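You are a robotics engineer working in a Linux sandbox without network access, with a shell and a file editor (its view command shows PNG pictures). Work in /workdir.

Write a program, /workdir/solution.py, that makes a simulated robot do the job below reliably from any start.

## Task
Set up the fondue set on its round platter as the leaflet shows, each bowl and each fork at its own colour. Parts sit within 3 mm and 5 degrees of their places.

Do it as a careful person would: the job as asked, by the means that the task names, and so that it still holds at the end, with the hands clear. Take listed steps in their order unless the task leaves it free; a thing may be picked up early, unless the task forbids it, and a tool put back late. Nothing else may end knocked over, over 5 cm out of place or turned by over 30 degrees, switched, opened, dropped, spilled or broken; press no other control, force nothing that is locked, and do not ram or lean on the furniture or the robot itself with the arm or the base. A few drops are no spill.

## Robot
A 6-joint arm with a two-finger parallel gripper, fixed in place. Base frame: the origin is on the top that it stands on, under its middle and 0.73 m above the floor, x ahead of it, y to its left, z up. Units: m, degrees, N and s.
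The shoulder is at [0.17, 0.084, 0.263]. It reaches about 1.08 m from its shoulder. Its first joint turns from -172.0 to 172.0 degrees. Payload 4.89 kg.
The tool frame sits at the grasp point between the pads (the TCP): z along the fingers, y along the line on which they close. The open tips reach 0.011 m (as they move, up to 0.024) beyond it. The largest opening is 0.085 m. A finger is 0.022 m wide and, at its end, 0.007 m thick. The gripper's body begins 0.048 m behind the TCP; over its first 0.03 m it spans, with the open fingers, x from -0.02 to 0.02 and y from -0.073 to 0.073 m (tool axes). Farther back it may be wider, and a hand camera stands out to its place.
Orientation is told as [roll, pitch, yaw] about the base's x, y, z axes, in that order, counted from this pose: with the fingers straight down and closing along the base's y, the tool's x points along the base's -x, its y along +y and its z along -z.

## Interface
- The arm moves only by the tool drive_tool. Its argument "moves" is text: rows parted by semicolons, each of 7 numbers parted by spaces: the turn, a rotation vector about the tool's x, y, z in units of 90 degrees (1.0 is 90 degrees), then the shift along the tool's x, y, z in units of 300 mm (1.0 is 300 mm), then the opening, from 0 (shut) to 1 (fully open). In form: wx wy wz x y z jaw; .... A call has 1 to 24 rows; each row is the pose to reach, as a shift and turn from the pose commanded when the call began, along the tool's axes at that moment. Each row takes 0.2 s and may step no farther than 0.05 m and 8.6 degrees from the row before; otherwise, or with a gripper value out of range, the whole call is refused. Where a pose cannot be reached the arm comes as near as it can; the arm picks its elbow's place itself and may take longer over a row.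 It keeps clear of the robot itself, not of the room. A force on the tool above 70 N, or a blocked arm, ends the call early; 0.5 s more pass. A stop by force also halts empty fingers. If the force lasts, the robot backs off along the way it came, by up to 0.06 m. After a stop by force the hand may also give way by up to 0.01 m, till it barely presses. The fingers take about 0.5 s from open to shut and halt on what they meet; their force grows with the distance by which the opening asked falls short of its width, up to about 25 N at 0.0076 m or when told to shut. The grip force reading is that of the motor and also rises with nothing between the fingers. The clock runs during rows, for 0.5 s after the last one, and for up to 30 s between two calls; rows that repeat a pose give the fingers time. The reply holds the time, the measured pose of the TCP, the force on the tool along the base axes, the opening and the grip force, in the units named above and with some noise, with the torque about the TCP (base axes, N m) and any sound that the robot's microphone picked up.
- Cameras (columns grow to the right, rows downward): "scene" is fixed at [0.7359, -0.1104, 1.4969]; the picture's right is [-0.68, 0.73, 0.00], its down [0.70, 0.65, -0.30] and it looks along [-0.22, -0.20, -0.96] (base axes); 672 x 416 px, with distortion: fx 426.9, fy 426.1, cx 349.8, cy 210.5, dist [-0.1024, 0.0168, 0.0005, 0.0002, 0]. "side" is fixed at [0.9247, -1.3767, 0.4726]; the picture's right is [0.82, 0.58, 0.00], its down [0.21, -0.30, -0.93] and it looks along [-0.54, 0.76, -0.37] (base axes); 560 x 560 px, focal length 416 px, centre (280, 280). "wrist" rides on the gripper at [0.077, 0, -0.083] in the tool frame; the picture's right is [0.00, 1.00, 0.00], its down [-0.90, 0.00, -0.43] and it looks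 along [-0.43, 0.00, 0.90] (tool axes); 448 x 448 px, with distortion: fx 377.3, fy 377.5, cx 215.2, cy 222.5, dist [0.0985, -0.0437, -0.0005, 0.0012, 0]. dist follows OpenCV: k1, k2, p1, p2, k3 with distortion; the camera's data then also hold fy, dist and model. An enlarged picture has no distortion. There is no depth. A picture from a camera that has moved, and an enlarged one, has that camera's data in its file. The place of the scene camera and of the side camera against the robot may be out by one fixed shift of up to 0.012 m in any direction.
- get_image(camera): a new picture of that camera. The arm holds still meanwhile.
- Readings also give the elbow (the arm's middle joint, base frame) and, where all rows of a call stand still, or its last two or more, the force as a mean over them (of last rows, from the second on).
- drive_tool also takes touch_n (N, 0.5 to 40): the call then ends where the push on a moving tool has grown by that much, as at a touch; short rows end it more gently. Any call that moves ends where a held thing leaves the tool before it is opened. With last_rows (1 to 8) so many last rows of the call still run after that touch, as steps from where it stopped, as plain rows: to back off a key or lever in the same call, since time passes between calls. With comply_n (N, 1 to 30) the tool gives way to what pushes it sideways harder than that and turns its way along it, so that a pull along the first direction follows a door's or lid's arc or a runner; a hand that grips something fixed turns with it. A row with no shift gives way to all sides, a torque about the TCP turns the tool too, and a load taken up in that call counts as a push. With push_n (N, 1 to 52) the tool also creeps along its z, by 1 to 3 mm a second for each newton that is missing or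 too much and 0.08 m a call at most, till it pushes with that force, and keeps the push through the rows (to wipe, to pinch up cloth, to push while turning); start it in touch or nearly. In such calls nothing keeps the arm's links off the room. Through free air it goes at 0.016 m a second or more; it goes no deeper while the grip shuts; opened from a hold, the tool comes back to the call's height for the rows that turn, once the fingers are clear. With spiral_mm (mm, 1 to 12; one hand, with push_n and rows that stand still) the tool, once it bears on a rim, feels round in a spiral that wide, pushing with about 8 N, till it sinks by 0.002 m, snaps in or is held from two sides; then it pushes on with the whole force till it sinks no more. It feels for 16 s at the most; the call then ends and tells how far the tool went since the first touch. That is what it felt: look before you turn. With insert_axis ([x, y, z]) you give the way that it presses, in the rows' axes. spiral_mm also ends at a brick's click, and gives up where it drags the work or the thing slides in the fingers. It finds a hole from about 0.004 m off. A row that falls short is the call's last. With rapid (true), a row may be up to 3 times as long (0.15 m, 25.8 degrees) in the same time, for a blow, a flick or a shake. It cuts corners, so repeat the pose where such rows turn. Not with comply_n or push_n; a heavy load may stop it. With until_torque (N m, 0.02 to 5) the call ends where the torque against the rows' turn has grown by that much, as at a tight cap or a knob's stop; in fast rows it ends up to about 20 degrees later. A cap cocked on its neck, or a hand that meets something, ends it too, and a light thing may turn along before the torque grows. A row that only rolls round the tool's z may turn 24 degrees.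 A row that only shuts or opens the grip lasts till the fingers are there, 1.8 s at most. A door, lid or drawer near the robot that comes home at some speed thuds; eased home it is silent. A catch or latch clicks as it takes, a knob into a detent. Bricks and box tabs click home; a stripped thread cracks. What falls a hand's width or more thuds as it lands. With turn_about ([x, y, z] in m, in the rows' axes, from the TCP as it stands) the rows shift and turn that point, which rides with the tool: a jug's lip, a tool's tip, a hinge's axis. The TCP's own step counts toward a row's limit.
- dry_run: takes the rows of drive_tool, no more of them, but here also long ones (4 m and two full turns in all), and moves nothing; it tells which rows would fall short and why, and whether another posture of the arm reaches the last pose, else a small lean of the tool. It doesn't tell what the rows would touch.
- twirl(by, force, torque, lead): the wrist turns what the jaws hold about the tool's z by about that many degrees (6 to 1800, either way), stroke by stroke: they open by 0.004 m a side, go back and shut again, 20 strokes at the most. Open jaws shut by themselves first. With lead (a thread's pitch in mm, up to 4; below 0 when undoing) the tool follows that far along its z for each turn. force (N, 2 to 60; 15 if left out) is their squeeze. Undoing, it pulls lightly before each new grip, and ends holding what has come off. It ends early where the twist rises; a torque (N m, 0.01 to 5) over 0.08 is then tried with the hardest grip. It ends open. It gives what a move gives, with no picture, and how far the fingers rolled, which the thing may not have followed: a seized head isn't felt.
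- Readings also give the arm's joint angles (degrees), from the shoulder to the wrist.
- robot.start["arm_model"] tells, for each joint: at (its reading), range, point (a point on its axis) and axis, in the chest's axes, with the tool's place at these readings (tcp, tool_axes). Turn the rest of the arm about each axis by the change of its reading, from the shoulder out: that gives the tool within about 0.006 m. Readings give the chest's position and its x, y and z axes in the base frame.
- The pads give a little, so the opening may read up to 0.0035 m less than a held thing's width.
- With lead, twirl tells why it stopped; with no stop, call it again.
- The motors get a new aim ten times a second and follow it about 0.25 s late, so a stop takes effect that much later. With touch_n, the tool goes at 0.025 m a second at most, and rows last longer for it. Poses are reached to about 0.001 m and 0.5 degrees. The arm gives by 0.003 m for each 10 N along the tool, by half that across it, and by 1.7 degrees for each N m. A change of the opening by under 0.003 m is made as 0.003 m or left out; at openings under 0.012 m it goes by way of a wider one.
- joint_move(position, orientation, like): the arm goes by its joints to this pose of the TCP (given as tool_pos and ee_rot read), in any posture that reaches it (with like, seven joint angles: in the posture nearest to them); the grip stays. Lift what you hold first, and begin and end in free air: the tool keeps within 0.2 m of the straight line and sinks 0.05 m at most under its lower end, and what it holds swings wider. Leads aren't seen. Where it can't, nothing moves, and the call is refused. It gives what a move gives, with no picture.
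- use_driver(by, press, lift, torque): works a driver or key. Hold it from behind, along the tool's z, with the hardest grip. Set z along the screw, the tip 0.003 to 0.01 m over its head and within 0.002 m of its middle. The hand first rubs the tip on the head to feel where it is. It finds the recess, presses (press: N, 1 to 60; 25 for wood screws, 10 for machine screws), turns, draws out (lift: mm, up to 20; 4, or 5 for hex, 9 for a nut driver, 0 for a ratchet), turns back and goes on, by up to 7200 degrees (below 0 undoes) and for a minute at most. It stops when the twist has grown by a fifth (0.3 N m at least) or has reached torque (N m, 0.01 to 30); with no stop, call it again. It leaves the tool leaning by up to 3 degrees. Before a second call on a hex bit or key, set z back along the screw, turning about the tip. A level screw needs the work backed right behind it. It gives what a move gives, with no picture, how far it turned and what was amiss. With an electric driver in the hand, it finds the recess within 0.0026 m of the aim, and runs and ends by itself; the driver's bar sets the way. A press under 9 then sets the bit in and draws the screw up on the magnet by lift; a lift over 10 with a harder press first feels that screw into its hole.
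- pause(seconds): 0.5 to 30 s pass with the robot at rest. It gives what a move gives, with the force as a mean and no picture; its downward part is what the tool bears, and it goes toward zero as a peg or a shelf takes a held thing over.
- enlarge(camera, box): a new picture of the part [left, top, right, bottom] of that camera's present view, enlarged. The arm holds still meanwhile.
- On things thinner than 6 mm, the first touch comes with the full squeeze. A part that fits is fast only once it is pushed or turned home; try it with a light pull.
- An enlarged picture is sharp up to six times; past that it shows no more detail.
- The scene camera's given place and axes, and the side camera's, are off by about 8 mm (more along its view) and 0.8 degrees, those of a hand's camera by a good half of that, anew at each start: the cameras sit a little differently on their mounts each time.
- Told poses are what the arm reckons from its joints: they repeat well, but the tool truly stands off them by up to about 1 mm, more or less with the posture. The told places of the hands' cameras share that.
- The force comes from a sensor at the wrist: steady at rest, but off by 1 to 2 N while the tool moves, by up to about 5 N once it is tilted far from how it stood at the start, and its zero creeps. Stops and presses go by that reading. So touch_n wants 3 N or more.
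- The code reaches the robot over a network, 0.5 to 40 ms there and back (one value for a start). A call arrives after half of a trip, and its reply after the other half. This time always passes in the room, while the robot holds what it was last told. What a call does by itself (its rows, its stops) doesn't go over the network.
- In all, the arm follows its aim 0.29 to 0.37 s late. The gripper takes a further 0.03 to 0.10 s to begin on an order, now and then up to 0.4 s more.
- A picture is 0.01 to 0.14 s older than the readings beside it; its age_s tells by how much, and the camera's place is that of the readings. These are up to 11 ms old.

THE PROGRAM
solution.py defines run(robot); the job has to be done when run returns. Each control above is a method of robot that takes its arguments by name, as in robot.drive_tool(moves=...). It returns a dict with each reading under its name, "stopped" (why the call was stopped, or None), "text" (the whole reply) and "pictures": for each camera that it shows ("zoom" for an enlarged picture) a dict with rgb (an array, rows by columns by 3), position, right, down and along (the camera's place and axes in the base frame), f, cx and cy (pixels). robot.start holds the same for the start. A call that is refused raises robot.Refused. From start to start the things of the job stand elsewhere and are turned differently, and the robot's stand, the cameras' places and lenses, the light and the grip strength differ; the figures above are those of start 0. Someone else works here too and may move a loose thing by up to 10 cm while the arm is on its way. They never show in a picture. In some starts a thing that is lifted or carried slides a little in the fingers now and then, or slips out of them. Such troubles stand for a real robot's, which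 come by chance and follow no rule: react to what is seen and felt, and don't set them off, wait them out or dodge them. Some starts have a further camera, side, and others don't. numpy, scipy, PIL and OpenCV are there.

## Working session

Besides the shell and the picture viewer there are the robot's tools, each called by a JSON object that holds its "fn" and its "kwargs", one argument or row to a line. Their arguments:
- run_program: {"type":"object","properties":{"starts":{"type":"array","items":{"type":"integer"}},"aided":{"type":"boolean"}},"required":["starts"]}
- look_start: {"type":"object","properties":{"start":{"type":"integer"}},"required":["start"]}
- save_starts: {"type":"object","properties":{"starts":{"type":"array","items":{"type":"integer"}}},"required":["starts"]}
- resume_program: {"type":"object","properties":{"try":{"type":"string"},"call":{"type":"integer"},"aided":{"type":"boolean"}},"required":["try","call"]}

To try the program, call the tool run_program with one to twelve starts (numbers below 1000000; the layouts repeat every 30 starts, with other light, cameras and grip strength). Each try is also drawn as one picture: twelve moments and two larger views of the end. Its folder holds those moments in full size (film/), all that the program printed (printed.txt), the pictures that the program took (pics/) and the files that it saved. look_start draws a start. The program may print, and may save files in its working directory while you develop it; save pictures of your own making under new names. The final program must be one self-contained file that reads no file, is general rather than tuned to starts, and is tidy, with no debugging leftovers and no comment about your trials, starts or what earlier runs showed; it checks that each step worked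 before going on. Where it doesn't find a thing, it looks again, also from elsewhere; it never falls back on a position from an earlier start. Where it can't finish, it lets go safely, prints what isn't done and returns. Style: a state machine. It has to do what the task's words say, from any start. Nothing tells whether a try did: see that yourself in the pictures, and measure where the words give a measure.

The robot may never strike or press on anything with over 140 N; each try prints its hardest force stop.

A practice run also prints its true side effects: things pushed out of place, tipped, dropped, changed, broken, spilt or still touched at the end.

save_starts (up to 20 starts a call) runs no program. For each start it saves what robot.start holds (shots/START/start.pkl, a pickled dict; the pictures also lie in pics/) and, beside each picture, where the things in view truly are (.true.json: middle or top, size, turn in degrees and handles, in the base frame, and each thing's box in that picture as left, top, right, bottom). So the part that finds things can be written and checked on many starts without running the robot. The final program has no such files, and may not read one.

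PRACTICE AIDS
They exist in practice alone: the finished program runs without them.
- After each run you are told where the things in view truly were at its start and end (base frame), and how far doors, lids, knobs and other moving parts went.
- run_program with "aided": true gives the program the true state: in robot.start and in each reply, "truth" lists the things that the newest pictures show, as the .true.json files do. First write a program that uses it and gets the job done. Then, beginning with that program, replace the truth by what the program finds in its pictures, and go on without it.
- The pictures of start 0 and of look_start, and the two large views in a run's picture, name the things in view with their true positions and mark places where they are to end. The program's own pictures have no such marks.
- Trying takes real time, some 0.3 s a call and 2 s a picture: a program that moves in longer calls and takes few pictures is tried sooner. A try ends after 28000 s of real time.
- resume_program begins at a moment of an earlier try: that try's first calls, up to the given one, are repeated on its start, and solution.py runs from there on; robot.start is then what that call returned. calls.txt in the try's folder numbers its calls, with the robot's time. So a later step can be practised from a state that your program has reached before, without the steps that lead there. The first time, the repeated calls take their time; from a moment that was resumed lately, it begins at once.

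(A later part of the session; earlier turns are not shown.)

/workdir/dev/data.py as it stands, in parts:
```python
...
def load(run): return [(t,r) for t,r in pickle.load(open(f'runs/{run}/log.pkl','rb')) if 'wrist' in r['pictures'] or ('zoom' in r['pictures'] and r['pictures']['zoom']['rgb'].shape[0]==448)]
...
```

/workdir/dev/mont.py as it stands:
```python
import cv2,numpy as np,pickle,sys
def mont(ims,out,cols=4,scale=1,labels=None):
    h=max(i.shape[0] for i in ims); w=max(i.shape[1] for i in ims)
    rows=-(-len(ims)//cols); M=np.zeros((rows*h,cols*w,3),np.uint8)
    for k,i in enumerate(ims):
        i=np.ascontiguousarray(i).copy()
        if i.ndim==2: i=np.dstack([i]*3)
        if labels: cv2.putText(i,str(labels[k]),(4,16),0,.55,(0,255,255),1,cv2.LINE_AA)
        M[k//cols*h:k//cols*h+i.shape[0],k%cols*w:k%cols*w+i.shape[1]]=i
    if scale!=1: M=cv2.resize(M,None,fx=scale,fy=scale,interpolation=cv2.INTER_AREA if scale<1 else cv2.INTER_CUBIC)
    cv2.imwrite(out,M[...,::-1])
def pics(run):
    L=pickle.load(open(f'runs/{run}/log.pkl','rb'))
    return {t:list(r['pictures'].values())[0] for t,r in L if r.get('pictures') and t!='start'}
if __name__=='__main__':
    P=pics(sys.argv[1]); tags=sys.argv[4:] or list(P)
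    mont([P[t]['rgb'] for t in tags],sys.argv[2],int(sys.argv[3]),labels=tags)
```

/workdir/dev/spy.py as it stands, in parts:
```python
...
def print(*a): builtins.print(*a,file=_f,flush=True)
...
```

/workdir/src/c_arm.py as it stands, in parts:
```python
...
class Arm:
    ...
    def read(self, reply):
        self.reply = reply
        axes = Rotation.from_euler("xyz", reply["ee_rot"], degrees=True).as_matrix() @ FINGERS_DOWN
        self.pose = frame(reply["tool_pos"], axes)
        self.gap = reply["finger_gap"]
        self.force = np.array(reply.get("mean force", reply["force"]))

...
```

```bash
cd /workdir; cat src/g_scene.py; cat dev/build.py
```

```text
# ------------------------------------------------------------------ what is known of the table

SURE, LIKELY = 0.55, 0.42
LEAFLET_SLOPE = 60.0


def top_of(kind, pose):
    return apply(pose, HEIGHT[kind] * UP)


def levelled(kind, pose):
    """The upright pose that has its top where the given one has."""
    return spun(yaw_of(pose), top_of(kind, pose) - HEIGHT[kind] * UP)


class Scene:
    """The things on the table, and how they are found and followed in pictures."""

    def __init__(self):
        self.platter, self.rack = Thing("platter"), Thing("rack")
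        self.steps = [[Thing("burner")], [Thing("top")], [Thing("bowl", colour) for colour in SEAT_ANGLE],
                      [Thing("stand")], [Thing("pot")], [Thing("ring")], [Thing("fork", colour) for colour in TUBE_ANGLE]]
        self.parts = [part for step in self.steps for part in step]
        self.leaflet = np.zeros((0, 4))

    def of_kind(self, *kinds):
        return [part for part in self.parts if part.kind in kinds]

    def known(self, *skip):
        return [thing for thing in (self.platter, self.rack, *self.parts) if thing.pose is not None and thing not in skip]

    def space(self, *skip):
        return Space(np.vstack([self.leaflet] + [thing.balls() for thing in self.known(*skip)]))

    def others(self, thing):
        return [(other.kind, other.pose) for other in self.known(thing)]

    def goal(self, part):
        return self.platter.pose @ part.place_on_platter()

    def shape(self, thing):
        if thing is not self.platter:
            return SHAPES[thing.kind]
        return platter_shape(tuple(bowl.colour for bowl in self.of_kind("bowl") if not bowl.placed),
                             not self.parts[0].placed)

    def put(self, thing, pose):
        """Notes a thing's pose; what is set on the platter goes along with it."""
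        if thing is self.platter:
            for part in self.parts:
                if part.placed:
                    part.pose = pose @ inverse(thing.pose) @ part.pose
        thing.pose = pose

    def rate(self, thing, pose, views):
        """How well the pictures bear the pose out (0 to 1), and how much of the thing they show."""
        shape, others = self.shape(thing), self.others(thing)
        clear, share = match(shape, pose, views, others)
        return clear * min(1.0, 0.4 + colour_share(shape, thing.colour, pose, views, others)), share

    def examine(self, thing, guess, views, reach=0.008):
        """The thing's pose near the guess: upright, unless leaning suits the pictures better."""
        kind, shape, others = thing.kind, self.shape(thing), self.others(thing)

        def fitted(pose, spread, reach):
            return fit(shape, pose, views, spread, reach, others, frame(top_of(kind, pose)))

        def clearness(pose):
            return match(shape, pose, views, others)[0]

        def with_best_yaw(pose, spread):
            if not 0 < SYMMETRY[kind] < 360:
                return pose
            pose = max((pose @ spun(yaw) for yaw in range(0, SYMMETRY[kind], 3)), key=clearness)
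            return fitted(pose, spread, 0.0017)

        if kind in ("platter", "rack"):
            return fitted(spun(yaw_of(guess), guess[:3, 3] * [1, 1, 0]), [reach, reach, 3e-4, 0.02, 0.02, 4], reach)
        if kind == "fork":
            slot = frame(apply(guess, 0.05 * UP))
            return fit(shape, guess, views, [0.002, 0.002, 0.002, 3, 3, 0.01], reach, others, slot)
        level, lean = [reach, reach, 0.006, 0.1, 0.1, 5], [0.004, 0.004, 0.006, 8, 8, 3]
        pose = with_best_yaw(fitted(levelled(kind, guess), level, reach), level)
        leaning = fitted(fitted(guess if tilt_of(guess) > 2 else pose, lean, 0.005), lean, 0.0025)
        if tilt_of(leaning) > 2:
            leaning = with_best_yaw(leaning, lean)
        return leaning if tilt_of(leaning) > 2 and clearness(leaning) > clearness(pose) + 0.02 else pose

    def is_possible(self, thing, pose):
        """Whether the thing can be there: not sunk into what bears it, nor where another thing is."""
        middle = apply(pose, HEIGHT[thing.kind] / 2 * UP)
        over_platter = thing in self.parts and self.platter.pose is not None and (
            norm(middle[:2] - self.platter.position[:2]) < 0.135)
        if min(pose[2, 3], top_of(thing.kind, pose)[2]) < PLATTER_TOP * over_platter - 0.006:
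            return False
        return all(norm(middle - apply(other.pose, HEIGHT[other.kind] / 2 * UP)) > 0.015 for other in self.known(thing))

    def sightings(self, thing, views, centre, span, levels=(0.004,)):
        """Places around the centre where the pictures show the thing, as (rating, pose), best first."""
        turn = dict(platter=6, rack=4, pot=12, stand=30, ring=20, top=15).get(thing.kind, 360)
        guesses = [spun(yaw, (*centre[:2], level)) for level in levels
                   for yaw in range(0, SYMMETRY[thing.kind] or 360, turn)]
        tried, found = [], []
        for guess in sweep(self.shape(thing), thing.colour, guesses, views, span, 0.004):
            if len(tried) < 7 and all(norm(guess - other) > 0.012 for other in tried) and (
                    sum(norm(guess[:3, 3] - other[:3, 3]) < 0.03 for other in tried) < 3):
                tried.append(guess)
                pose = self.examine(thing, guess, views)
                rating, share = self.rate(thing, pose, views)
                if share > 0.3 and self.is_possible(thing, pose):
                    found.append((rating, pose))
        return sorted(found, key=lambda entry: -entry[0])

    def search(self, thing, views, centre, span, levels=(0.004,)):
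        found = self.sightings(thing, views, centre, span, levels)
        if found and found[0][0] > SURE:
            self.put(thing, found[0][1])
            return True
        return False

    def search_rack(self, views):
        """Tells by their caps which forks stand in which slots."""
        for slot in SLOTS:
            guess = self.rack.pose @ spun(90, (0, slot, TRAY_TOP))
            loose = [fork for fork in self.of_kind("fork") if not fork.placed]
            leaning = [guess @ frame(axes=rotation([0, lean, 0])) for lean in (0, -1.5, 1.5, -3, 3)]
            rating, fork, pose = max(((match(SHAPES["fork"], pose, views)[0] * colour_share(
                SHAPES["fork"], fork.colour, pose, views), fork, pose) for fork in loose for pose in leaning),
                key=lambda entry: entry[0])
            if rating > 0.2:
                fork.pose = self.examine(fork, pose, views, 0.0035)

    def search_leaflet(self, views):
        """Finds the leaflet's foot as the near border of the paper, and fences off the slope behind it."""
        middle, points = self.platter.position, []
        for view in views:
            paper = cv2.morphologyEx((view.colour("paper") == 255).astype(np.uint8), cv2.MORPH_CLOSE, np.ones((5, 5)))
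            size = int(0.075 * view.scale(middle))
            paper = cv2.morphologyEx(paper, cv2.MORPH_OPEN, np.ones((size, size)), borderValue=0)
            points += list(view.on_level(np.argwhere(paper[::4, ::4])[:, ::-1] * 4, 0.0) - middle)
        points = np.array([point for point in points if 0.14 < norm(point) < 0.34]).reshape(-1, 3)
        if len(points) < 200:
            return False
        distance, bearing = max((np.percentile(points @ polar(1, bearing), 1), bearing) for bearing in range(360))
        if distance < 0.12:
            return False
        along = points @ polar(1, bearing + 90)
        self.leaflet = np.array([[*(middle + polar(distance + z / np.tan(np.radians(LEAFLET_SLOPE)), bearing, z)
                                    + polar(aside, bearing + 90)), 0.005] for z in np.arange(0, 0.28, 0.025)
                                 for aside in np.arange(along.min() - 0.02, along.max() + 0.04, 0.025)])
        return True
import sys,glob
"""build.py [extra files...] : concatenates src/*.py (+ extra) into solution.py"""
args=sys.argv[1:]
src=sorted(glob.glob('src/*.py'))
if args and args[0].startswith('-'):
    src=[s for s in src if s[4] in args[0][1:]]; args=args[1:]
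open('solution.py','w').write(''.join(open(f).read() for f in src+args))
```

```bash
cd /workdir; cat dev/phys.py dev/spy.py dev/data.py dev/exp_fork.py; cat tmp/s1.py; ls dev tmp runs
```

```text
import pickle,time,builtins
_f=open('trace.txt','w')
def print(*a): builtins.print(*a,file=_f,flush=True)
np.set_printoptions(suppress=True)
NAMES={'burner':'spirit burner','top':'burner top','stand':'iron pot stand','pot':'fondue pot','ring':'splash ring','platter':'fondue platter'}
HEIGHT=dict(burner=.03,top=.023,bowl=.036,stand=.088,pot=.085,ring=.028,fork=.23,platter=.082)
def tname(t): return NAMES.get(t.kind) or (f'{t.colour} sauce bowl' if t.kind=='bowl' else f'{t.colour} fondue fork')
class Spy:
    def __init__(s,r): s.r=r; s.start=r.start; s.log=[]; s.truth={}; s.tag=''; s.n=0; s.note(r.start); s.arm=None; s.keys=set(r.start)|{'mean force'}
    def note(s,rep):
        for t in rep.get('truth',[]): s.truth[t['name']]=t
    def __getattr__(s,n):
        def f(**k):
            rep=getattr(s.r,n)(**k); s.note(rep); s.n+=1
            if rep.get('pictures'): s.log.append((f'{s.n}_{s.tag}',dict(rep,tool=s.arm.pose,gap=s.arm.gap)))
            if rep['stopped'] and 'as much as was asked' not in rep['stopped']: print('   STOP',s.n,s.tag,rep['stopped'][:200],rep.get('force'),rep.get('tool_pos'),rep.get('finger_gap'))
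            for k in rep:
                if k not in s.keys: s.keys.add(k); print('   KEY',s.n,k,str(rep[k])[:80])
                elif 'sound' in k or 'heard' in k: print('   SOUND',s.n,rep[k])
            return rep
        return f
def run(robot):
    r=Spy(robot)
    try: phys(r)
    finally: pickle.dump(r.log,open('log.pkl','wb'))
def phys(r):
    arm=Arm(r); r.arm=arm
    things=[Thing(k) for k in('platter','burner','top')]+[Thing('bowl',c) for c in SEAT_ANGLE]+[Thing(k) for k in('stand','pot','ring')]+[Thing('fork',c) for c in ('green','purple','red','white','blue','yellow')]
    N={t.name:t for t in things}; rack=Thing('rack'); platter=N['platter']
    def sync():
        for t in things:
            q=r.truth.get(tname(t))
            if q: t.pose=spun(q['yaw'],q['centre'])@frame([-.05*(t.kind=='pot'),0,-HEIGHT[t.kind]/2])
        N['purple fork'].pose=frame((N['green fork'].position+N['red fork'].position)/2) if not N['green fork'].placed else N['purple fork'].pose
    def purple():
        c=r.log[-1][1]['pictures']['wrist']; h=cv2.cvtColor(c['rgb'],cv2.COLOR_RGB2HSV)
        m=((h[...,0]>125)&(h[...,0]<160)&(h[...,1]>80)&(h[...,2]>25)).astype(np.uint8); m=cv2.morphologyEx(m,cv2.MORPH_CLOSE,np.ones((5,5)))
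        n,l,st,ce=cv2.connectedComponentsWithStats(m); X=[]
        for k in np.argsort(-st[1:,4])[:3]+1:
            d=c['along']+(ce[k,0]-c['cx'])/c['f']*c['right']+(ce[k,1]-c['cy'])/c['f']*c['down']; x=c['position']+d*(.03-c['position'][2])/d[2]
            if x[1]>-.31: N['purple bowl'].pose=frame([*x[:2],.008]); print('purple',x); break
    def setrack():
        a,b=N['green fork'].position,N['yellow fork'].position
        rack.pose=spun(azimuth(b-a)-90,(a+b)/2*[1,1,0])
    def space(*skip):
        p=platter.position
        leaf=np.array([[p[0]-.185-.68*z,p[1]+y,z,.005] for z in np.arange(0,.27,.03) for y in np.arange(-.24,.25,.03)])
        return Space(np.vstack([t.balls() for t in things+[rack] if t.pose is not None and t not in skip]+[leaf]))
    def travel(pose,skip=(),load=None):
        way=find_way(space(*skip),arm.aim,pose,arm.gap,load)
        if way is None: raise RuntimeError('no way')
        return arm.move(*way)
    def pic(tag,cam='wrist'): r.tag=tag; r.get_image(camera=cam); sync()
    def show(t,tag):
        q=r.truth[tname(t)]; rel=inverse(arm.pose)@t.pose
        print(f"  {tag} t={arm.reply['time_s']} gap {arm.gap} F {arm.force} T {arm.reply['torque']} c {q['centre']} yaw {q['yaw']} tilt {q['tilt']} inhand {(apply(inverse(arm.pose),q['centre'])*1000).round(1)}")
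    def view(target,dist,yaw,pitch=25.5):
        T=hand_pose([0,0,0],yaw,pitch); R=T[:3,:3]
        return shifted(T,np.array(target)-dist*R@[-.431,0,.9024]-R@[.077,0,-.083])
    def drag(to):
        setrack(); m=rack.position.copy(); arm.set_opening(.052)
        H=lambda dx,z:hand_pose([m[0]+dx,m[1],z],0,65)
        travel(H(.08,.13)); pic('rack'); arm.move(H(.06,.094)); pic('rack'); arm.move(H(-.014,.094),step=.02)
        arm.feel(H(-.014,.07),3); arm.move(shifted(arm.aim,[to-m[0]+.008,0,0]),step=.004)
        arm.move(shifted(arm.aim,[0,0,.012]),step=.01); arm.move(shifted(arm.aim,[.08,0,.01]),step=.02); arm.move(shifted(arm.aim,[0.02,0,.08]))
        pic('dragged'); setrack(); N['purple bowl'].pose=shifted(N['purple bowl'].pose,rack.position-m); print('rack',m,rack.position,yaw_of(rack.pose))
    def carry(t,goal):
        t0=time.process_time()
        g=choose_grip(space(t),t,goal,arm.aim)
        if g is None: print('NO GRIP',t.name); return
        P=t.pose@g; print(t.name,'lean,yaw',[np.round(v) for v in lean_and_yaw(P)],'cpu',round(time.process_time()-t0,1))
        arm.set_opening(GRIPS[t.kind][1])
        travel(backed_off(P,APPROACH)); pic(t.name+'_hover')
        P2=t.pose@g
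        if SYMMETRY[t.kind]==0: P2=frame(P[:3,3]*0+P2[:3,3],P[:3,:3])
        if norm(P2[:3,3]-P[:3,3])>.004: print('  MOVED',(P2[:3,3]-P[:3,3]).round(3)); travel(backed_off(P2,APPROACH))
        arm.move(backed_off(P2,.035),rest=0); arm.feel(P2,5); pic(t.name+'_at'); show(t,'before')
        arm.set_opening(0); sync(); show(t,'shut')
        rise=.075 if t.kind=='fork' else .05
        arm.move(shifted(arm.aim,rise*UP),step=.015,rest=3); pic(t.name+'_lifted'); show(t,'lifted')
        if arm.gap<.002: raise RuntimeError('lost')
        if t.kind in('pot','ring','top') and 'side' in r.start['pictures']:
            c=r.start['pictures']['side']; v=np.array([c['right'],c['down'],c['along']])@(t.position+.04*UP-c['position']); u=c['f']*v[:2]/v[2]+280; h=c['f']*.12/v[2]
            r.tag=t.name+'_side'; r.enlarge(camera='side',box=[int(b) for b in np.clip([u[0]-h,u[1]-h,u[0]+h,u[1]+h],0,560)])
        ih=inverse(arm.aim)@t.pose
        _,room,Q=choose_release(space(t),t.kind,ih,goal,arm.aim)
        print('  release',[np.round(v) for v in lean_and_yaw(Q)],round(room,3))
        up=.08 if t.kind=='fork' else .07 if t.kind!='stand' else .075
        travel(shifted(Q,up*UP),[t],(t.kind,ih)); pic(t.name+'_over'); show(t,'over')
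        if arm.gap<.002 or norm((inverse(arm.aim)@t.pose-ih)[:3,3])>.03: raise RuntimeError('lost')
        d=(goal[:3,3]-t.position)*[1,1,0]; Q=shifted(Q,d)
        arm.move(shifted(Q,(.068 if t.kind=='fork' else .016)*UP),step=.02); pic(t.name+'_low')
        hit=arm.feel(shifted(Q,-.02*UP),3,.003); sync(); show(t,'down'); print('  height off',round((arm.pose[2,3]-Q[2,3])*1000,1),hit)
        arm.set_opening(GRIPS[t.kind][1]); arm.move(backed_off(arm.aim,APPROACH),step=.02); pic(t.name+'_done')
        L=inverse(platter.pose)@t.pose; print('  in platter r,a,z',round(np.hypot(*L[:2,3])*1000,1),round(azimuth(L[:3,3]),1),round(L[2,3]*1000,1),'yaw',round(yaw_of(L)),'tilt',r.truth[tname(t)]['tilt'])
    sync(); setrack()
    travel(view([.36,-.15,0],.62,0,25.5)); pic('overview')
    travel(view([.33,-.46,0],.62,-70,5)); pic('overview')
    travel(view(rack.position+[.10,0,0],.5,-45)); pic('tray')
    travel(view(rack.position+[.15,0,0],.45,0)); pic('tray'); purple()
    for yaw,pitch,d in [(-90,0,.45),(-150,-10,.35),(-30,25,.33),(10,45,.3),(-180,-5,.5)]:
        try: travel(view(platter.position+.05*UP,d,yaw,pitch)); arm.move(rest=1); pic('calib')
        except RuntimeError: print('no calib view',yaw)
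    strays=[t for t in things if t.kind in('burner','top','bowl') and t.position[0]>rack.position[0]+.225]
    for k,t in enumerate(strays): carry(t,frame([platter.position[0]+.195,platter.position[1]+.11-.085*k,0]))
    drag(.295)
    for k,(yaw,pitch,d) in enumerate([(0,25.5,.42),(-90,25.5,.3),(-150,10,.35),(45,5,.3),(-45,40,.3)]):
        for off in ([0,0,0],)[:k<3]:
            try: travel(view(platter.position+off+.05*UP,d,yaw,pitch)); pic('platter')
            except RuntimeError: print('no view',k)
    seq=things[1:]
    seq[2:8]=sorted(seq[2:8],key=lambda t:-t.position[0])
    for t in seq:
        if t.kind=='stand':
            drag(.38)
            travel(view([.35,-.78,.05],.55,-70,10)); pic('mat')
        if t.kind in('stand','pot','ring'):
            for yaw,pitch in[(-70,10),(-130,5)]:
                try: travel(view(t.position+.05*UP,.33,yaw,pitch)); pic(t.name+'_view')
                except RuntimeError: print('no view',t.name,yaw)
        if t.colour!='purple': 
            t.placed=True
            try: carry(t,platter.pose@t.place_on_platter())
            except Exception as e: print('FAILED',t.name,repr(e)); arm.set_opening(.07); arm.move(shifted(arm.aim,.08*UP))

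import pickle,time,builtins
_f=open('trace.txt','w')
def print(*a): builtins.print(*a,file=_f,flush=True)
np.set_printoptions(suppress=True)
NAMES={'burner':'spirit burner','top':'burner top','stand':'iron pot stand','pot':'fondue pot','ring':'splash ring','platter':'fondue platter'}
TH=dict(burner=.03,top=.023,bowl=.036,stand=.088,pot=.085,ring=.028,fork=.23,platter=.082)
def tname(t): return NAMES.get(t.kind) or (f'{t.colour} sauce bowl' if t.kind=='bowl' else f'{t.colour} fondue fork')
class Spy:
    def __init__(s,r): s.r=r; s.start=r.start; s.log=[]; s.truth={}; s.tag=''; s.n=0; s.note(r.start); s.arm=None; s.keys=set(r.start)|{'mean force'}
    def note(s,rep):
        for t in rep.get('truth',[]): s.truth[t['name']]=t
    def __getattr__(s,n):
        def f(**k):
            rep=getattr(s.r,n)(**k); s.note(rep); s.n+=1
            if rep.get('pictures'): s.log.append((f'{s.n}_{s.tag}',dict(rep,tool=s.arm.pose,gap=s.arm.gap)))
            if rep['stopped'] and 'as much as was asked' not in rep['stopped']: print('   STOP',s.n,s.tag,rep['stopped'][:200],rep.get('force'),rep.get('tool_pos'),rep.get('finger_gap'))
            for k in rep:
                if k not in s.keys: s.keys.add(k); print('   KEY',s.n,k,str(rep[k])[:80])
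                elif 'sound' in k or 'heard' in k: print('   SOUND',s.n,rep[k])
            return rep
        return f
def run(robot):
    r=Spy(robot)
    try: phys(r)
    finally: pickle.dump(r.log,open('log.pkl','wb'))
import pickle,glob,sys,time
sys.path.insert(0,'dev')
for f in sorted(glob.glob('src/[a-g]_*.py')): exec(compile(open(f).read(),f,'exec'))
from mont import mont
np.set_printoptions(suppress=True,precision=2,linewidth=160)
NAMES={'burner':'spirit burner','top':'burner top','stand':'iron pot stand','pot':'fondue pot','ring':'splash ring','platter':'fondue platter'}
TH=dict(burner=.03,top=.023,bowl=.036,stand=.088,pot=.085,ring=.028,fork=.23,platter=.082)
RUNS=['014_start16']+[f'016_start{s}' for s in (31,32,35,38,39,44)]
def load(run): return [(t,r) for t,r in pickle.load(open(f'runs/{run}/log.pkl','rb')) if 'wrist' in r['pictures'] or ('zoom' in r['pictures'] and r['pictures']['zoom']['rgb'].shape[0]==448)]
def mkview(r,cam): return View(list(r['pictures'].values())[0],r['tool'],r['gap'],cam)
def truth(r,name):
    kind=name.split()[-1]; n=NAMES.get(kind) or name.replace(' bowl',' sauce bowl').replace(' fork',' fondue fork')
    for q in r['truth']:
        if q['name']==n: return spun(q['yaw'],q['centre'])@frame([-.05*(kind=='pot'),0,-TH[kind]/2]),q['tilt']
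    return None,None
def draw(v,items,k=2,box=None):
    im=cv2.resize(v.rgb,None,fx=k,fy=k,interpolation=cv2.INTER_CUBIC)
    for shape,pose,*o in items:
        for u in (v.edges(shape,pose,*o)[1]+.5)*k-.5: cv2.circle(im,tuple(int(round(a*16)) for a in u),16,(0,255,255),-1,cv2.LINE_AA,4)
    return im
def loadcam(run):
    c=Camera(); c.error=pickle.load(open('tmp/cams.pkl','rb'))[run]; return c

def phys(r):
    arm=Arm(r); r.arm=arm
    things=[Thing(k) for k in('platter','stand','pot','ring')]+[Thing('fork',c) for c in ('green','red','white','blue','yellow')]
    N={t.name:t for t in things}; platter=N['platter']
    def sync():
        for t in things:
            q=r.truth.get(tname(t))
            if q: t.pose=spun(q['yaw'],q['centre'])@frame([-.05*(t.kind=='pot'),0,-HEIGHT[t.kind]/2])
    def pic(tag): r.tag=tag; r.get_image(camera='wrist'); sync()
    pic('first'); purple=Thing('fork','purple'); purple.pose=frame((N['green fork'].position+N['red fork'].position)/2)
    def space(*skip): return Space(np.vstack([t.balls() for t in things+[purple] if t not in skip]))
    def travel(pose,skip=(),load=None): return arm.move(*find_way(space(*skip),arm.aim,pose,arm.gap,load))
    def show(t,tag):
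        q=r.truth[tname(t)]; tube=(platter.pose@t.place_on_platter())[:3,3]
        print(f"  {t.name} {tag} t={arm.reply['time_s']} gap {arm.gap} F {arm.force} T {arm.reply['torque']} off {((q['centre']-tube)*1000).round(1)} yaw {q['yaw']} tilt {q['tilt']} size {q['size']} inhand {(apply(inverse(arm.pose),q['centre'])*1000).round(1)}")
    def zoom(tag,half=40):
        v=View(r.log[-1][1]['pictures']['wrist'],arm.pose,arm.gap,Camera()); u=v.project(apply(arm.pose,[0,0,.20])).astype(int)
        r.tag=tag; r.enlarge(camera='wrist',box=[int(b) for b in (u[0]-half,u[1]-half,u[0]+half,u[1]+half)])
    done=[]
    for t,shift in zip([N[c+' fork'] for c in('green','red','white','blue','yellow')],[(.0038,0),(.0045,0),(-.0038,0),(0,.007),(.006,0)]):
        arm.set_opening(.026); show(t,'rack')
        P=hand_pose(t.position+.2215*UP,0)
        travel(backed_off(P,.05)); pic(t.name+'_hover'); arm.feel(P,5); arm.set_opening(0); sync(); show(t,'shut')
        arm.move(shifted(arm.aim,.075*UP),step=.015,rest=3); pic(t.name+'_lifted'); zoom(t.name+'_zoom'); show(t,'lifted')
        if arm.gap<.002: print('lost'); continue
        c=apply(inverse(arm.pose),r.truth[tname(t)]['centre']); top=np.array([0,0,0.]); ax=unit(c-top)
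        ih=frame(c+.115*ax,rotation(swing(-UP,-ax))@FINGERS_DOWN)
        goal=platter.pose@t.place_on_platter()
        _,room,Q=choose_release(space(t),'fork',ih,goal,arm.aim); print('  release',lean_and_yaw(Q))
        travel(shifted(Q,.068*UP),[t],('fork',ih)); pic(t.name+'_low'); zoom(t.name+'_zoomlow'); show(t,'low')
        hit=arm.feel(shifted(Q,.003*UP),3,.003); sync(); show(t,f'in {hit}')
        if hit: arm.move(shifted(Q,.075*UP)); print('MISSED'); break
        d=arm.aim[:3,:2]@shift; print('  shift',d*1000)
        arm.move(shifted(arm.aim,d),step=.002,rest=2); sync(); show(t,'side')
        hit=arm.feel(shifted(arm.aim,-.01*UP),3,.001); sync(); show(t,f'down {hit}')
        for o in (.011,.015,.026): arm.set_opening(o); sync(); show(t,f'open {o}')
        arm.move(backed_off(arm.aim,.05),step=.02); pic(t.name+'_done'); done.append(t)
        for u in done: show(u,'later')
    for k in range(4):
        r.pause(seconds=30); pic('wait')
        for u in done: show(u,'wait')
exec(open('dev/data.py').read())
def err(t,r):
    T,tilt=truth(r,t.name)
    if T is None or t.pose is None: return '-'
    m=lambda P:apply(P,TH[t.kind]/2*UP); sym=SYMMETRY[t.kind]
    return f"{(m(t.pose)-m(T))*1000} yaw {wrap(yaw_of(t.pose)-yaw_of(T),sym) if sym else 0:.1f} tilt {tilt_of(t.pose):.1f}/{tilt}"
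for run in RUNS[1:]:
    L=load(run); cam=Camera(); S=Scene(); print('==',run); t0=time.process_time()
    O=[mkview(r,cam) for t,r in L if t.endswith('overview')]; r0=L[0][1]
    for t,c in((S.platter,[.33,-.46]),(S.rack,[.33,-.15])):
        f=S.sightings(t,O,np.array(c),.3); print(t.name,[round(x[0],2) for x in f]); t.pose=f[0][1]
    print(err(S.platter,r0),S.rack.position,yaw_of(S.rack.pose),round(time.process_time()-t0,1))
    C=[mkview(r,cam) for t,r in L if t.endswith('calib')]
    S.platter.pose=fit(S.shape(S.platter),S.platter.pose,C+O[1:],[.01,.01,1e-4,.01,.01,2],.012,camera=cam); e=cam.error-loadcam(run).error
    print('cal',e[:3]*1000,np.degrees(e[3:]),err(S.platter,r0),[round(S.rate(S.platter,S.platter.pose,[v])[0],2) for v in C])
    print('leaflet',S.search_leaflet(O+C),S.leaflet[[0,-1],:3]-S.platter.position)
    V=[mkview(r,cam) for t,r in L if t.endswith('tray')]; S.rack.pose=S.examine(S.rack,S.rack.pose,V+O); S.search_rack(V+O[:1]); print('rack',S.rack.position*1000,yaw_of(S.rack.pose),round(time.process_time()-t0,1))
    print('  forks',[err(f,r0).replace('yaw 0.0','') for f in S.of_kind('fork')])
    for t in S.of_kind('burner','top','bowl'):
        f=S.sightings(t,V,S.rack.position+[.15,0,0],.25)
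        if t.name in('burner','white bowl'):
            print('  ',t.name,[(round(x[0],2),'B' if norm(x[1][:2,3]-truth(r0,'burner')[0][:2,3])<.02 else 'W' if norm(x[1][:2,3]-truth(r0,'white bowl')[0][:2,3])<.02 else '?',round(x[1][2,3]*1000,1)) for x in f]); continue
        t.pose=f[0][1] if f else None; print('  ',t.name,[round(x[0],2) for x in f],err(t,r0))
    print(round(time.process_time()-t0,1))
dev:
build.py
bundle.py
data.py
exp_fork.py
explib.py
fit.py
m_plat.py
mont.py
phys.py
prof.py
spy.py

runs:
002_start1
004_start5
005_start5
006_start5
007_start1
007_start5
007_start8
007_start9
008_start1
009_start1
010_start1
011_start1
012_start6
013_start16
014_start16
015_start16
016_start31
016_start32
016_start35
016_start38
016_start39
016_start44
017_start44

tmp:
a.png
b.png
b1.py
b2.py
b3.py
b4.py
c.png
c1.py
cams.pkl
cast.py
col.py
e1.py
l.py
p1.py
p2.py
p3.py
p4.py
plat.pkl
plat2.pkl
s1.py
s2.py
scenes0.png
scenes1.png
scenes2.png
t1.py
wb.py
```

View /workdir/start0/pics/000_scene.png

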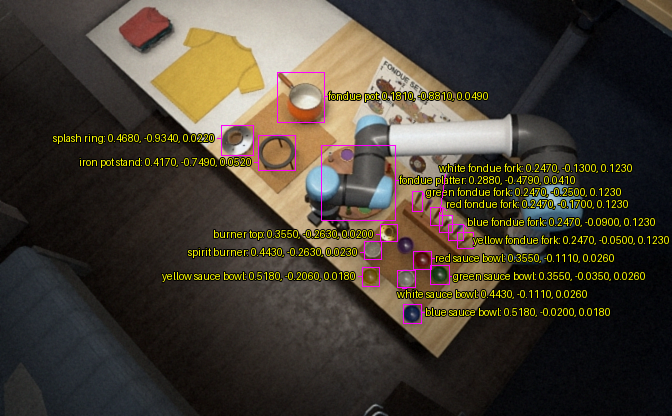

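View /workdir/start0/pics/000_side.png

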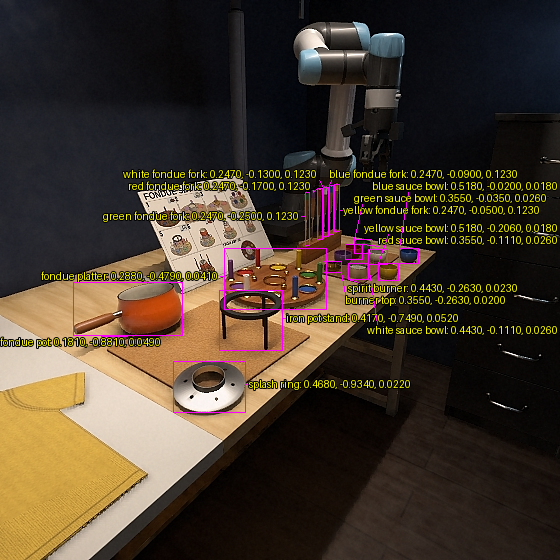

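```bash
cd /workdir; cat > tmp/l2.py <<'E'
exec(open('dev/data.py').read())
import json
for s in range(30):
    st=pickle.load(open(f'shots/{s}/start.pkl','rb'))
    T={}
    for f in glob.glob(f'shots/{s}/pics/*.true.json'):
        j=json.load(open(f)); j=j['things'] if isinstance(j,dict) and 'things' in j else j
        for q in j: T[q['name']]=q
    if s==0: print(list(T.values())[0])
    c=lambda n:np.array(T[n].get('centre') or T[n].get('middle'))
    F=np.array([c(n) for n in T if 'fork' in n]); m=np.array([F[:,0].mean(),(F[:,1].min()+F[:,1].max())/2,0])
    print(s,st['tool_pos'],st['ee_rot'],st['joint angles'][0],'rack',m[:2].round(3).tolist(),'plat',c('fondue platter')[:2].tolist(),' '.join(f"{(c(n)-m)[0]*1000:.0f},{(c(n)-m)[1]*1000:.0f}" for n in T if 'bowl' in n or 'burner' in n))
E
python3 tmp/l2.py
```

```text
{'name': 'fondue platter', 'centre': [0.288, -0.479, 0.041], 'size': [0.29, 0.29, 0.082], 'yaw': 90.0, 'tilt': 0, 'foot_top_z': [0.0, 0.082], 'box': [321, 145, 395, 220]}
0 [0.5221, -0.3816, 0.3297] [0.0, 0.0, 0.1] -52.4 rack [0.247, -0.15] plat [0.288, -0.479] 196,-113 108,-113 108,39 271,-56 108,115 271,130 196,39
1 [0.479, 0.1853, 0.353] [0.1, 0.0, -0.1] 6.8 rack [0.192, -0.147] plat [0.266, -0.47] 193,-117 106,-116 108,36 195,-41 75,130 225,127 196,35
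2 [0.4788, 0.1833, 0.3532] [0.1, 0.0, 0.0] 6.5 rack [0.2, -0.15] plat [0.254, -0.482] 194,-46 107,-114 107,38 297,-60 65,137 184,109 195,38
3 [0.6127, 0.2462, 0.3453] [0.0, 0.0, 0.0] 11.1 rack [0.236, -0.145] plat [0.32, -0.47] 193,-117 105,-115 107,37 194,-41 108,113 280,82 281,-7
4 [0.551, -0.3387, 0.2758] [0.0, 0.0, 0.0] -47.5 rack [0.247, -0.15] plat [0.298, -0.475] 196,-113 108,-113 108,39 196,-37 74,129 196,115 196,39
5 [0.6131, 0.2438, 0.345] [0.0, 0.0, 0.0] 10.9 rack [0.247, -0.15] plat [0.301, -0.483] 284,-51 108,-113 86,41 196,-37 108,115 215,131 216,41
6 [0.4824, -0.2279, 0.274] [-0.1, -0.1, 0.0] -44.6 rack [0.2, -0.15] plat [0.249, -0.467] 195,-114 107,-114 107,38 255,-25 62,132 189,85 277,68
7 [0.3709, -0.4196, 0.2649] [0.0, 0.1, -0.1] -68.3 rack [0.2, -0.15] plat [0.268, -0.474] 275,19 107,-114 107,38 195,-38 78,128 195,114 195,38
8 [0.6055, -0.0809, 0.3055] [0.0, 0.0, 0.0] -22.5 rack [0.2, -0.15] plat [0.248, -0.483] 195,-114 282,-36 107,38 195,-38 107,114 206,132 195,38
9 [0.4805, -0.4324, 0.3356] [0.0, 0.0, -0.1] -58.5 rack [0.247, -0.1] plat [0.308, -0.43] 196,-113 108,-113 108,39 196,-37 108,115 211,139 300,-1
10 [0.5508, -0.3394, 0.2843] [0.0, -0.1, -0.1] -47.5 rack [0.247, -0.15] plat [0.307, -0.483] 196,-113 277,-43 108,39 196,-37 60,122 244,124 196,39
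11 [0.457, -0.4578, 0.2739] [0.0, 0.0, 0.0] -61.7 rack [0.247, -0.15] plat [0.321, -0.473] 185,-62 108,-113 108,39 280,-21 64,122 196,115 196,39
12 [0.4763, 0.2, 0.3528] [0.0, 0.0, 0.0] 8.8 rack [0.2, -0.15] plat [0.268, -0.473] 275,-44 107,-114 107,38 195,-38 62,113 233,113 195,38
13 [0.6327, -0.105, 0.2816] [-0.1, -0.1, 0.1] -23.7 rack [0.247, -0.15] plat [0.299, -0.477] 196,-113 281,-82 108,39 196,-37 80,127 196,115 196,39
14 [0.5198, -0.1336, 0.3053] [0.1, 0.1, -0.2] -32.5 rack [0.25, -0.15] plat [0.312, -0.49] 220,-105 87,-116 95,48 288,-11 92,132 195,114 195,38
15 [0.5359, -0.3623, 0.3281] [0.0, 0.0, 0.0] -50.1 rack [0.239, -0.152] plat [0.288, -0.479] 200,-106 112,-109 106,43 197,-30 103,119 191,122 292,27
16 [0.5201, -0.3849, 0.3263] [0.0, 0.0, 0.0] -52.7 rack [0.247, -0.15] plat [0.301, -0.478] 171,-110 290,-12 122,19 196,-37 127,137 209,138 196,39
17 [0.4847, -0.3112, 0.2678] [0.0, 0.0, -0.1] -51.0 rack [0.25, -0.1] plat [0.313, -0.435] 274,-71 107,-114 107,38 195,-38 145,135 269,126 195,38
18 [0.6245, -0.077, 0.3304] [0.0, 0.0, 0.0] -21.4 rack [0.247, -0.15] plat [0.288, -0.479] 282,-94 108,-113 108,39 196,-37 75,124 196,115 274,76
19 [0.4338, -0.4797, 0.2927] [0.0, 0.0, 0.0] -64.6 rack [0.247, -0.15] plat [0.298, -0.476] 289,-11 108,-113 108,39 196,-37 108,115 246,128 196,39
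20 [0.4781, 0.1893, 0.3532] [0.0, 0.0, 0.0] 7.4 rack [0.2, -0.15] plat [0.247, -0.478] 287,-33 107,-114 120,35 195,-38 107,114 229,133 195,38
21 [0.5471, -0.1219, 0.2979] [-0.1, -0.1, 0.2] -29.4 rack [0.247, -0.15] plat [0.294, -0.48] 299,-106 108,-113 163,43 196,-37 108,115 196,115 297,24
22 [0.6149, 0.2316, 0.345] [0.0, 0.0, 0.0] 9.7 rack [0.247, -0.15] plat [0.289, -0.471] 196,-113 108,-113 108,39 196,-37 73,124 194,133 294,-21
23 [0.609, 0.2599, 0.3458] [0.2, -0.1, 0.0] 12.4 rack [0.247, -0.15] plat [0.321, -0.468] 222,-88 108,-113 108,39 184,1 108,115 196,115 279,27
24 [0.4028, -0.3374, 0.2698] [0.0, 0.1, 0.0] -60.7 rack [0.2, -0.15] plat [0.254, -0.473] 207,-116 107,-114 107,38 195,-38 61,129 195,114 278,11
25 [0.6146, 0.2361, 0.3451] [0.0, 0.0, 0.0] 10.1 rack [0.247, -0.15] plat [0.299, -0.478] 196,-113 108,-113 108,39 196,-37 101,120 220,119 196,39
26 [0.3611, -0.5147, 0.2238] [-0.1, 0.0, -0.1] -72.7 rack [0.25, -0.15] plat [0.294, -0.476] 279,13 287,-100 107,38 188,-84 107,114 272,135 195,38
27 [0.5472, -0.1306, 0.3301] [0.0, 0.0, 0.0] -30.4 rack [0.247, -0.1] plat [0.296, -0.435] 196,-113 108,-113 108,39 299,-97 108,115 196,115 280,48
28 [0.6118, 0.2492, 0.3453] [0.0, 0.0, 0.0] 11.4 rack [0.247, -0.15] plat [0.294, -0.481] 196,-113 108,-113 108,39 196,-37 82,129 193,141 262,59
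29 [0.5059, -0.3426, 0.2647] [-0.1, 0.0, -0.1] -51.3 rack [0.25, -0.15] plat [0.29, -0.48] 195,-114 107,-114 107,38 195,-38 118,131 265,134 285,19
```

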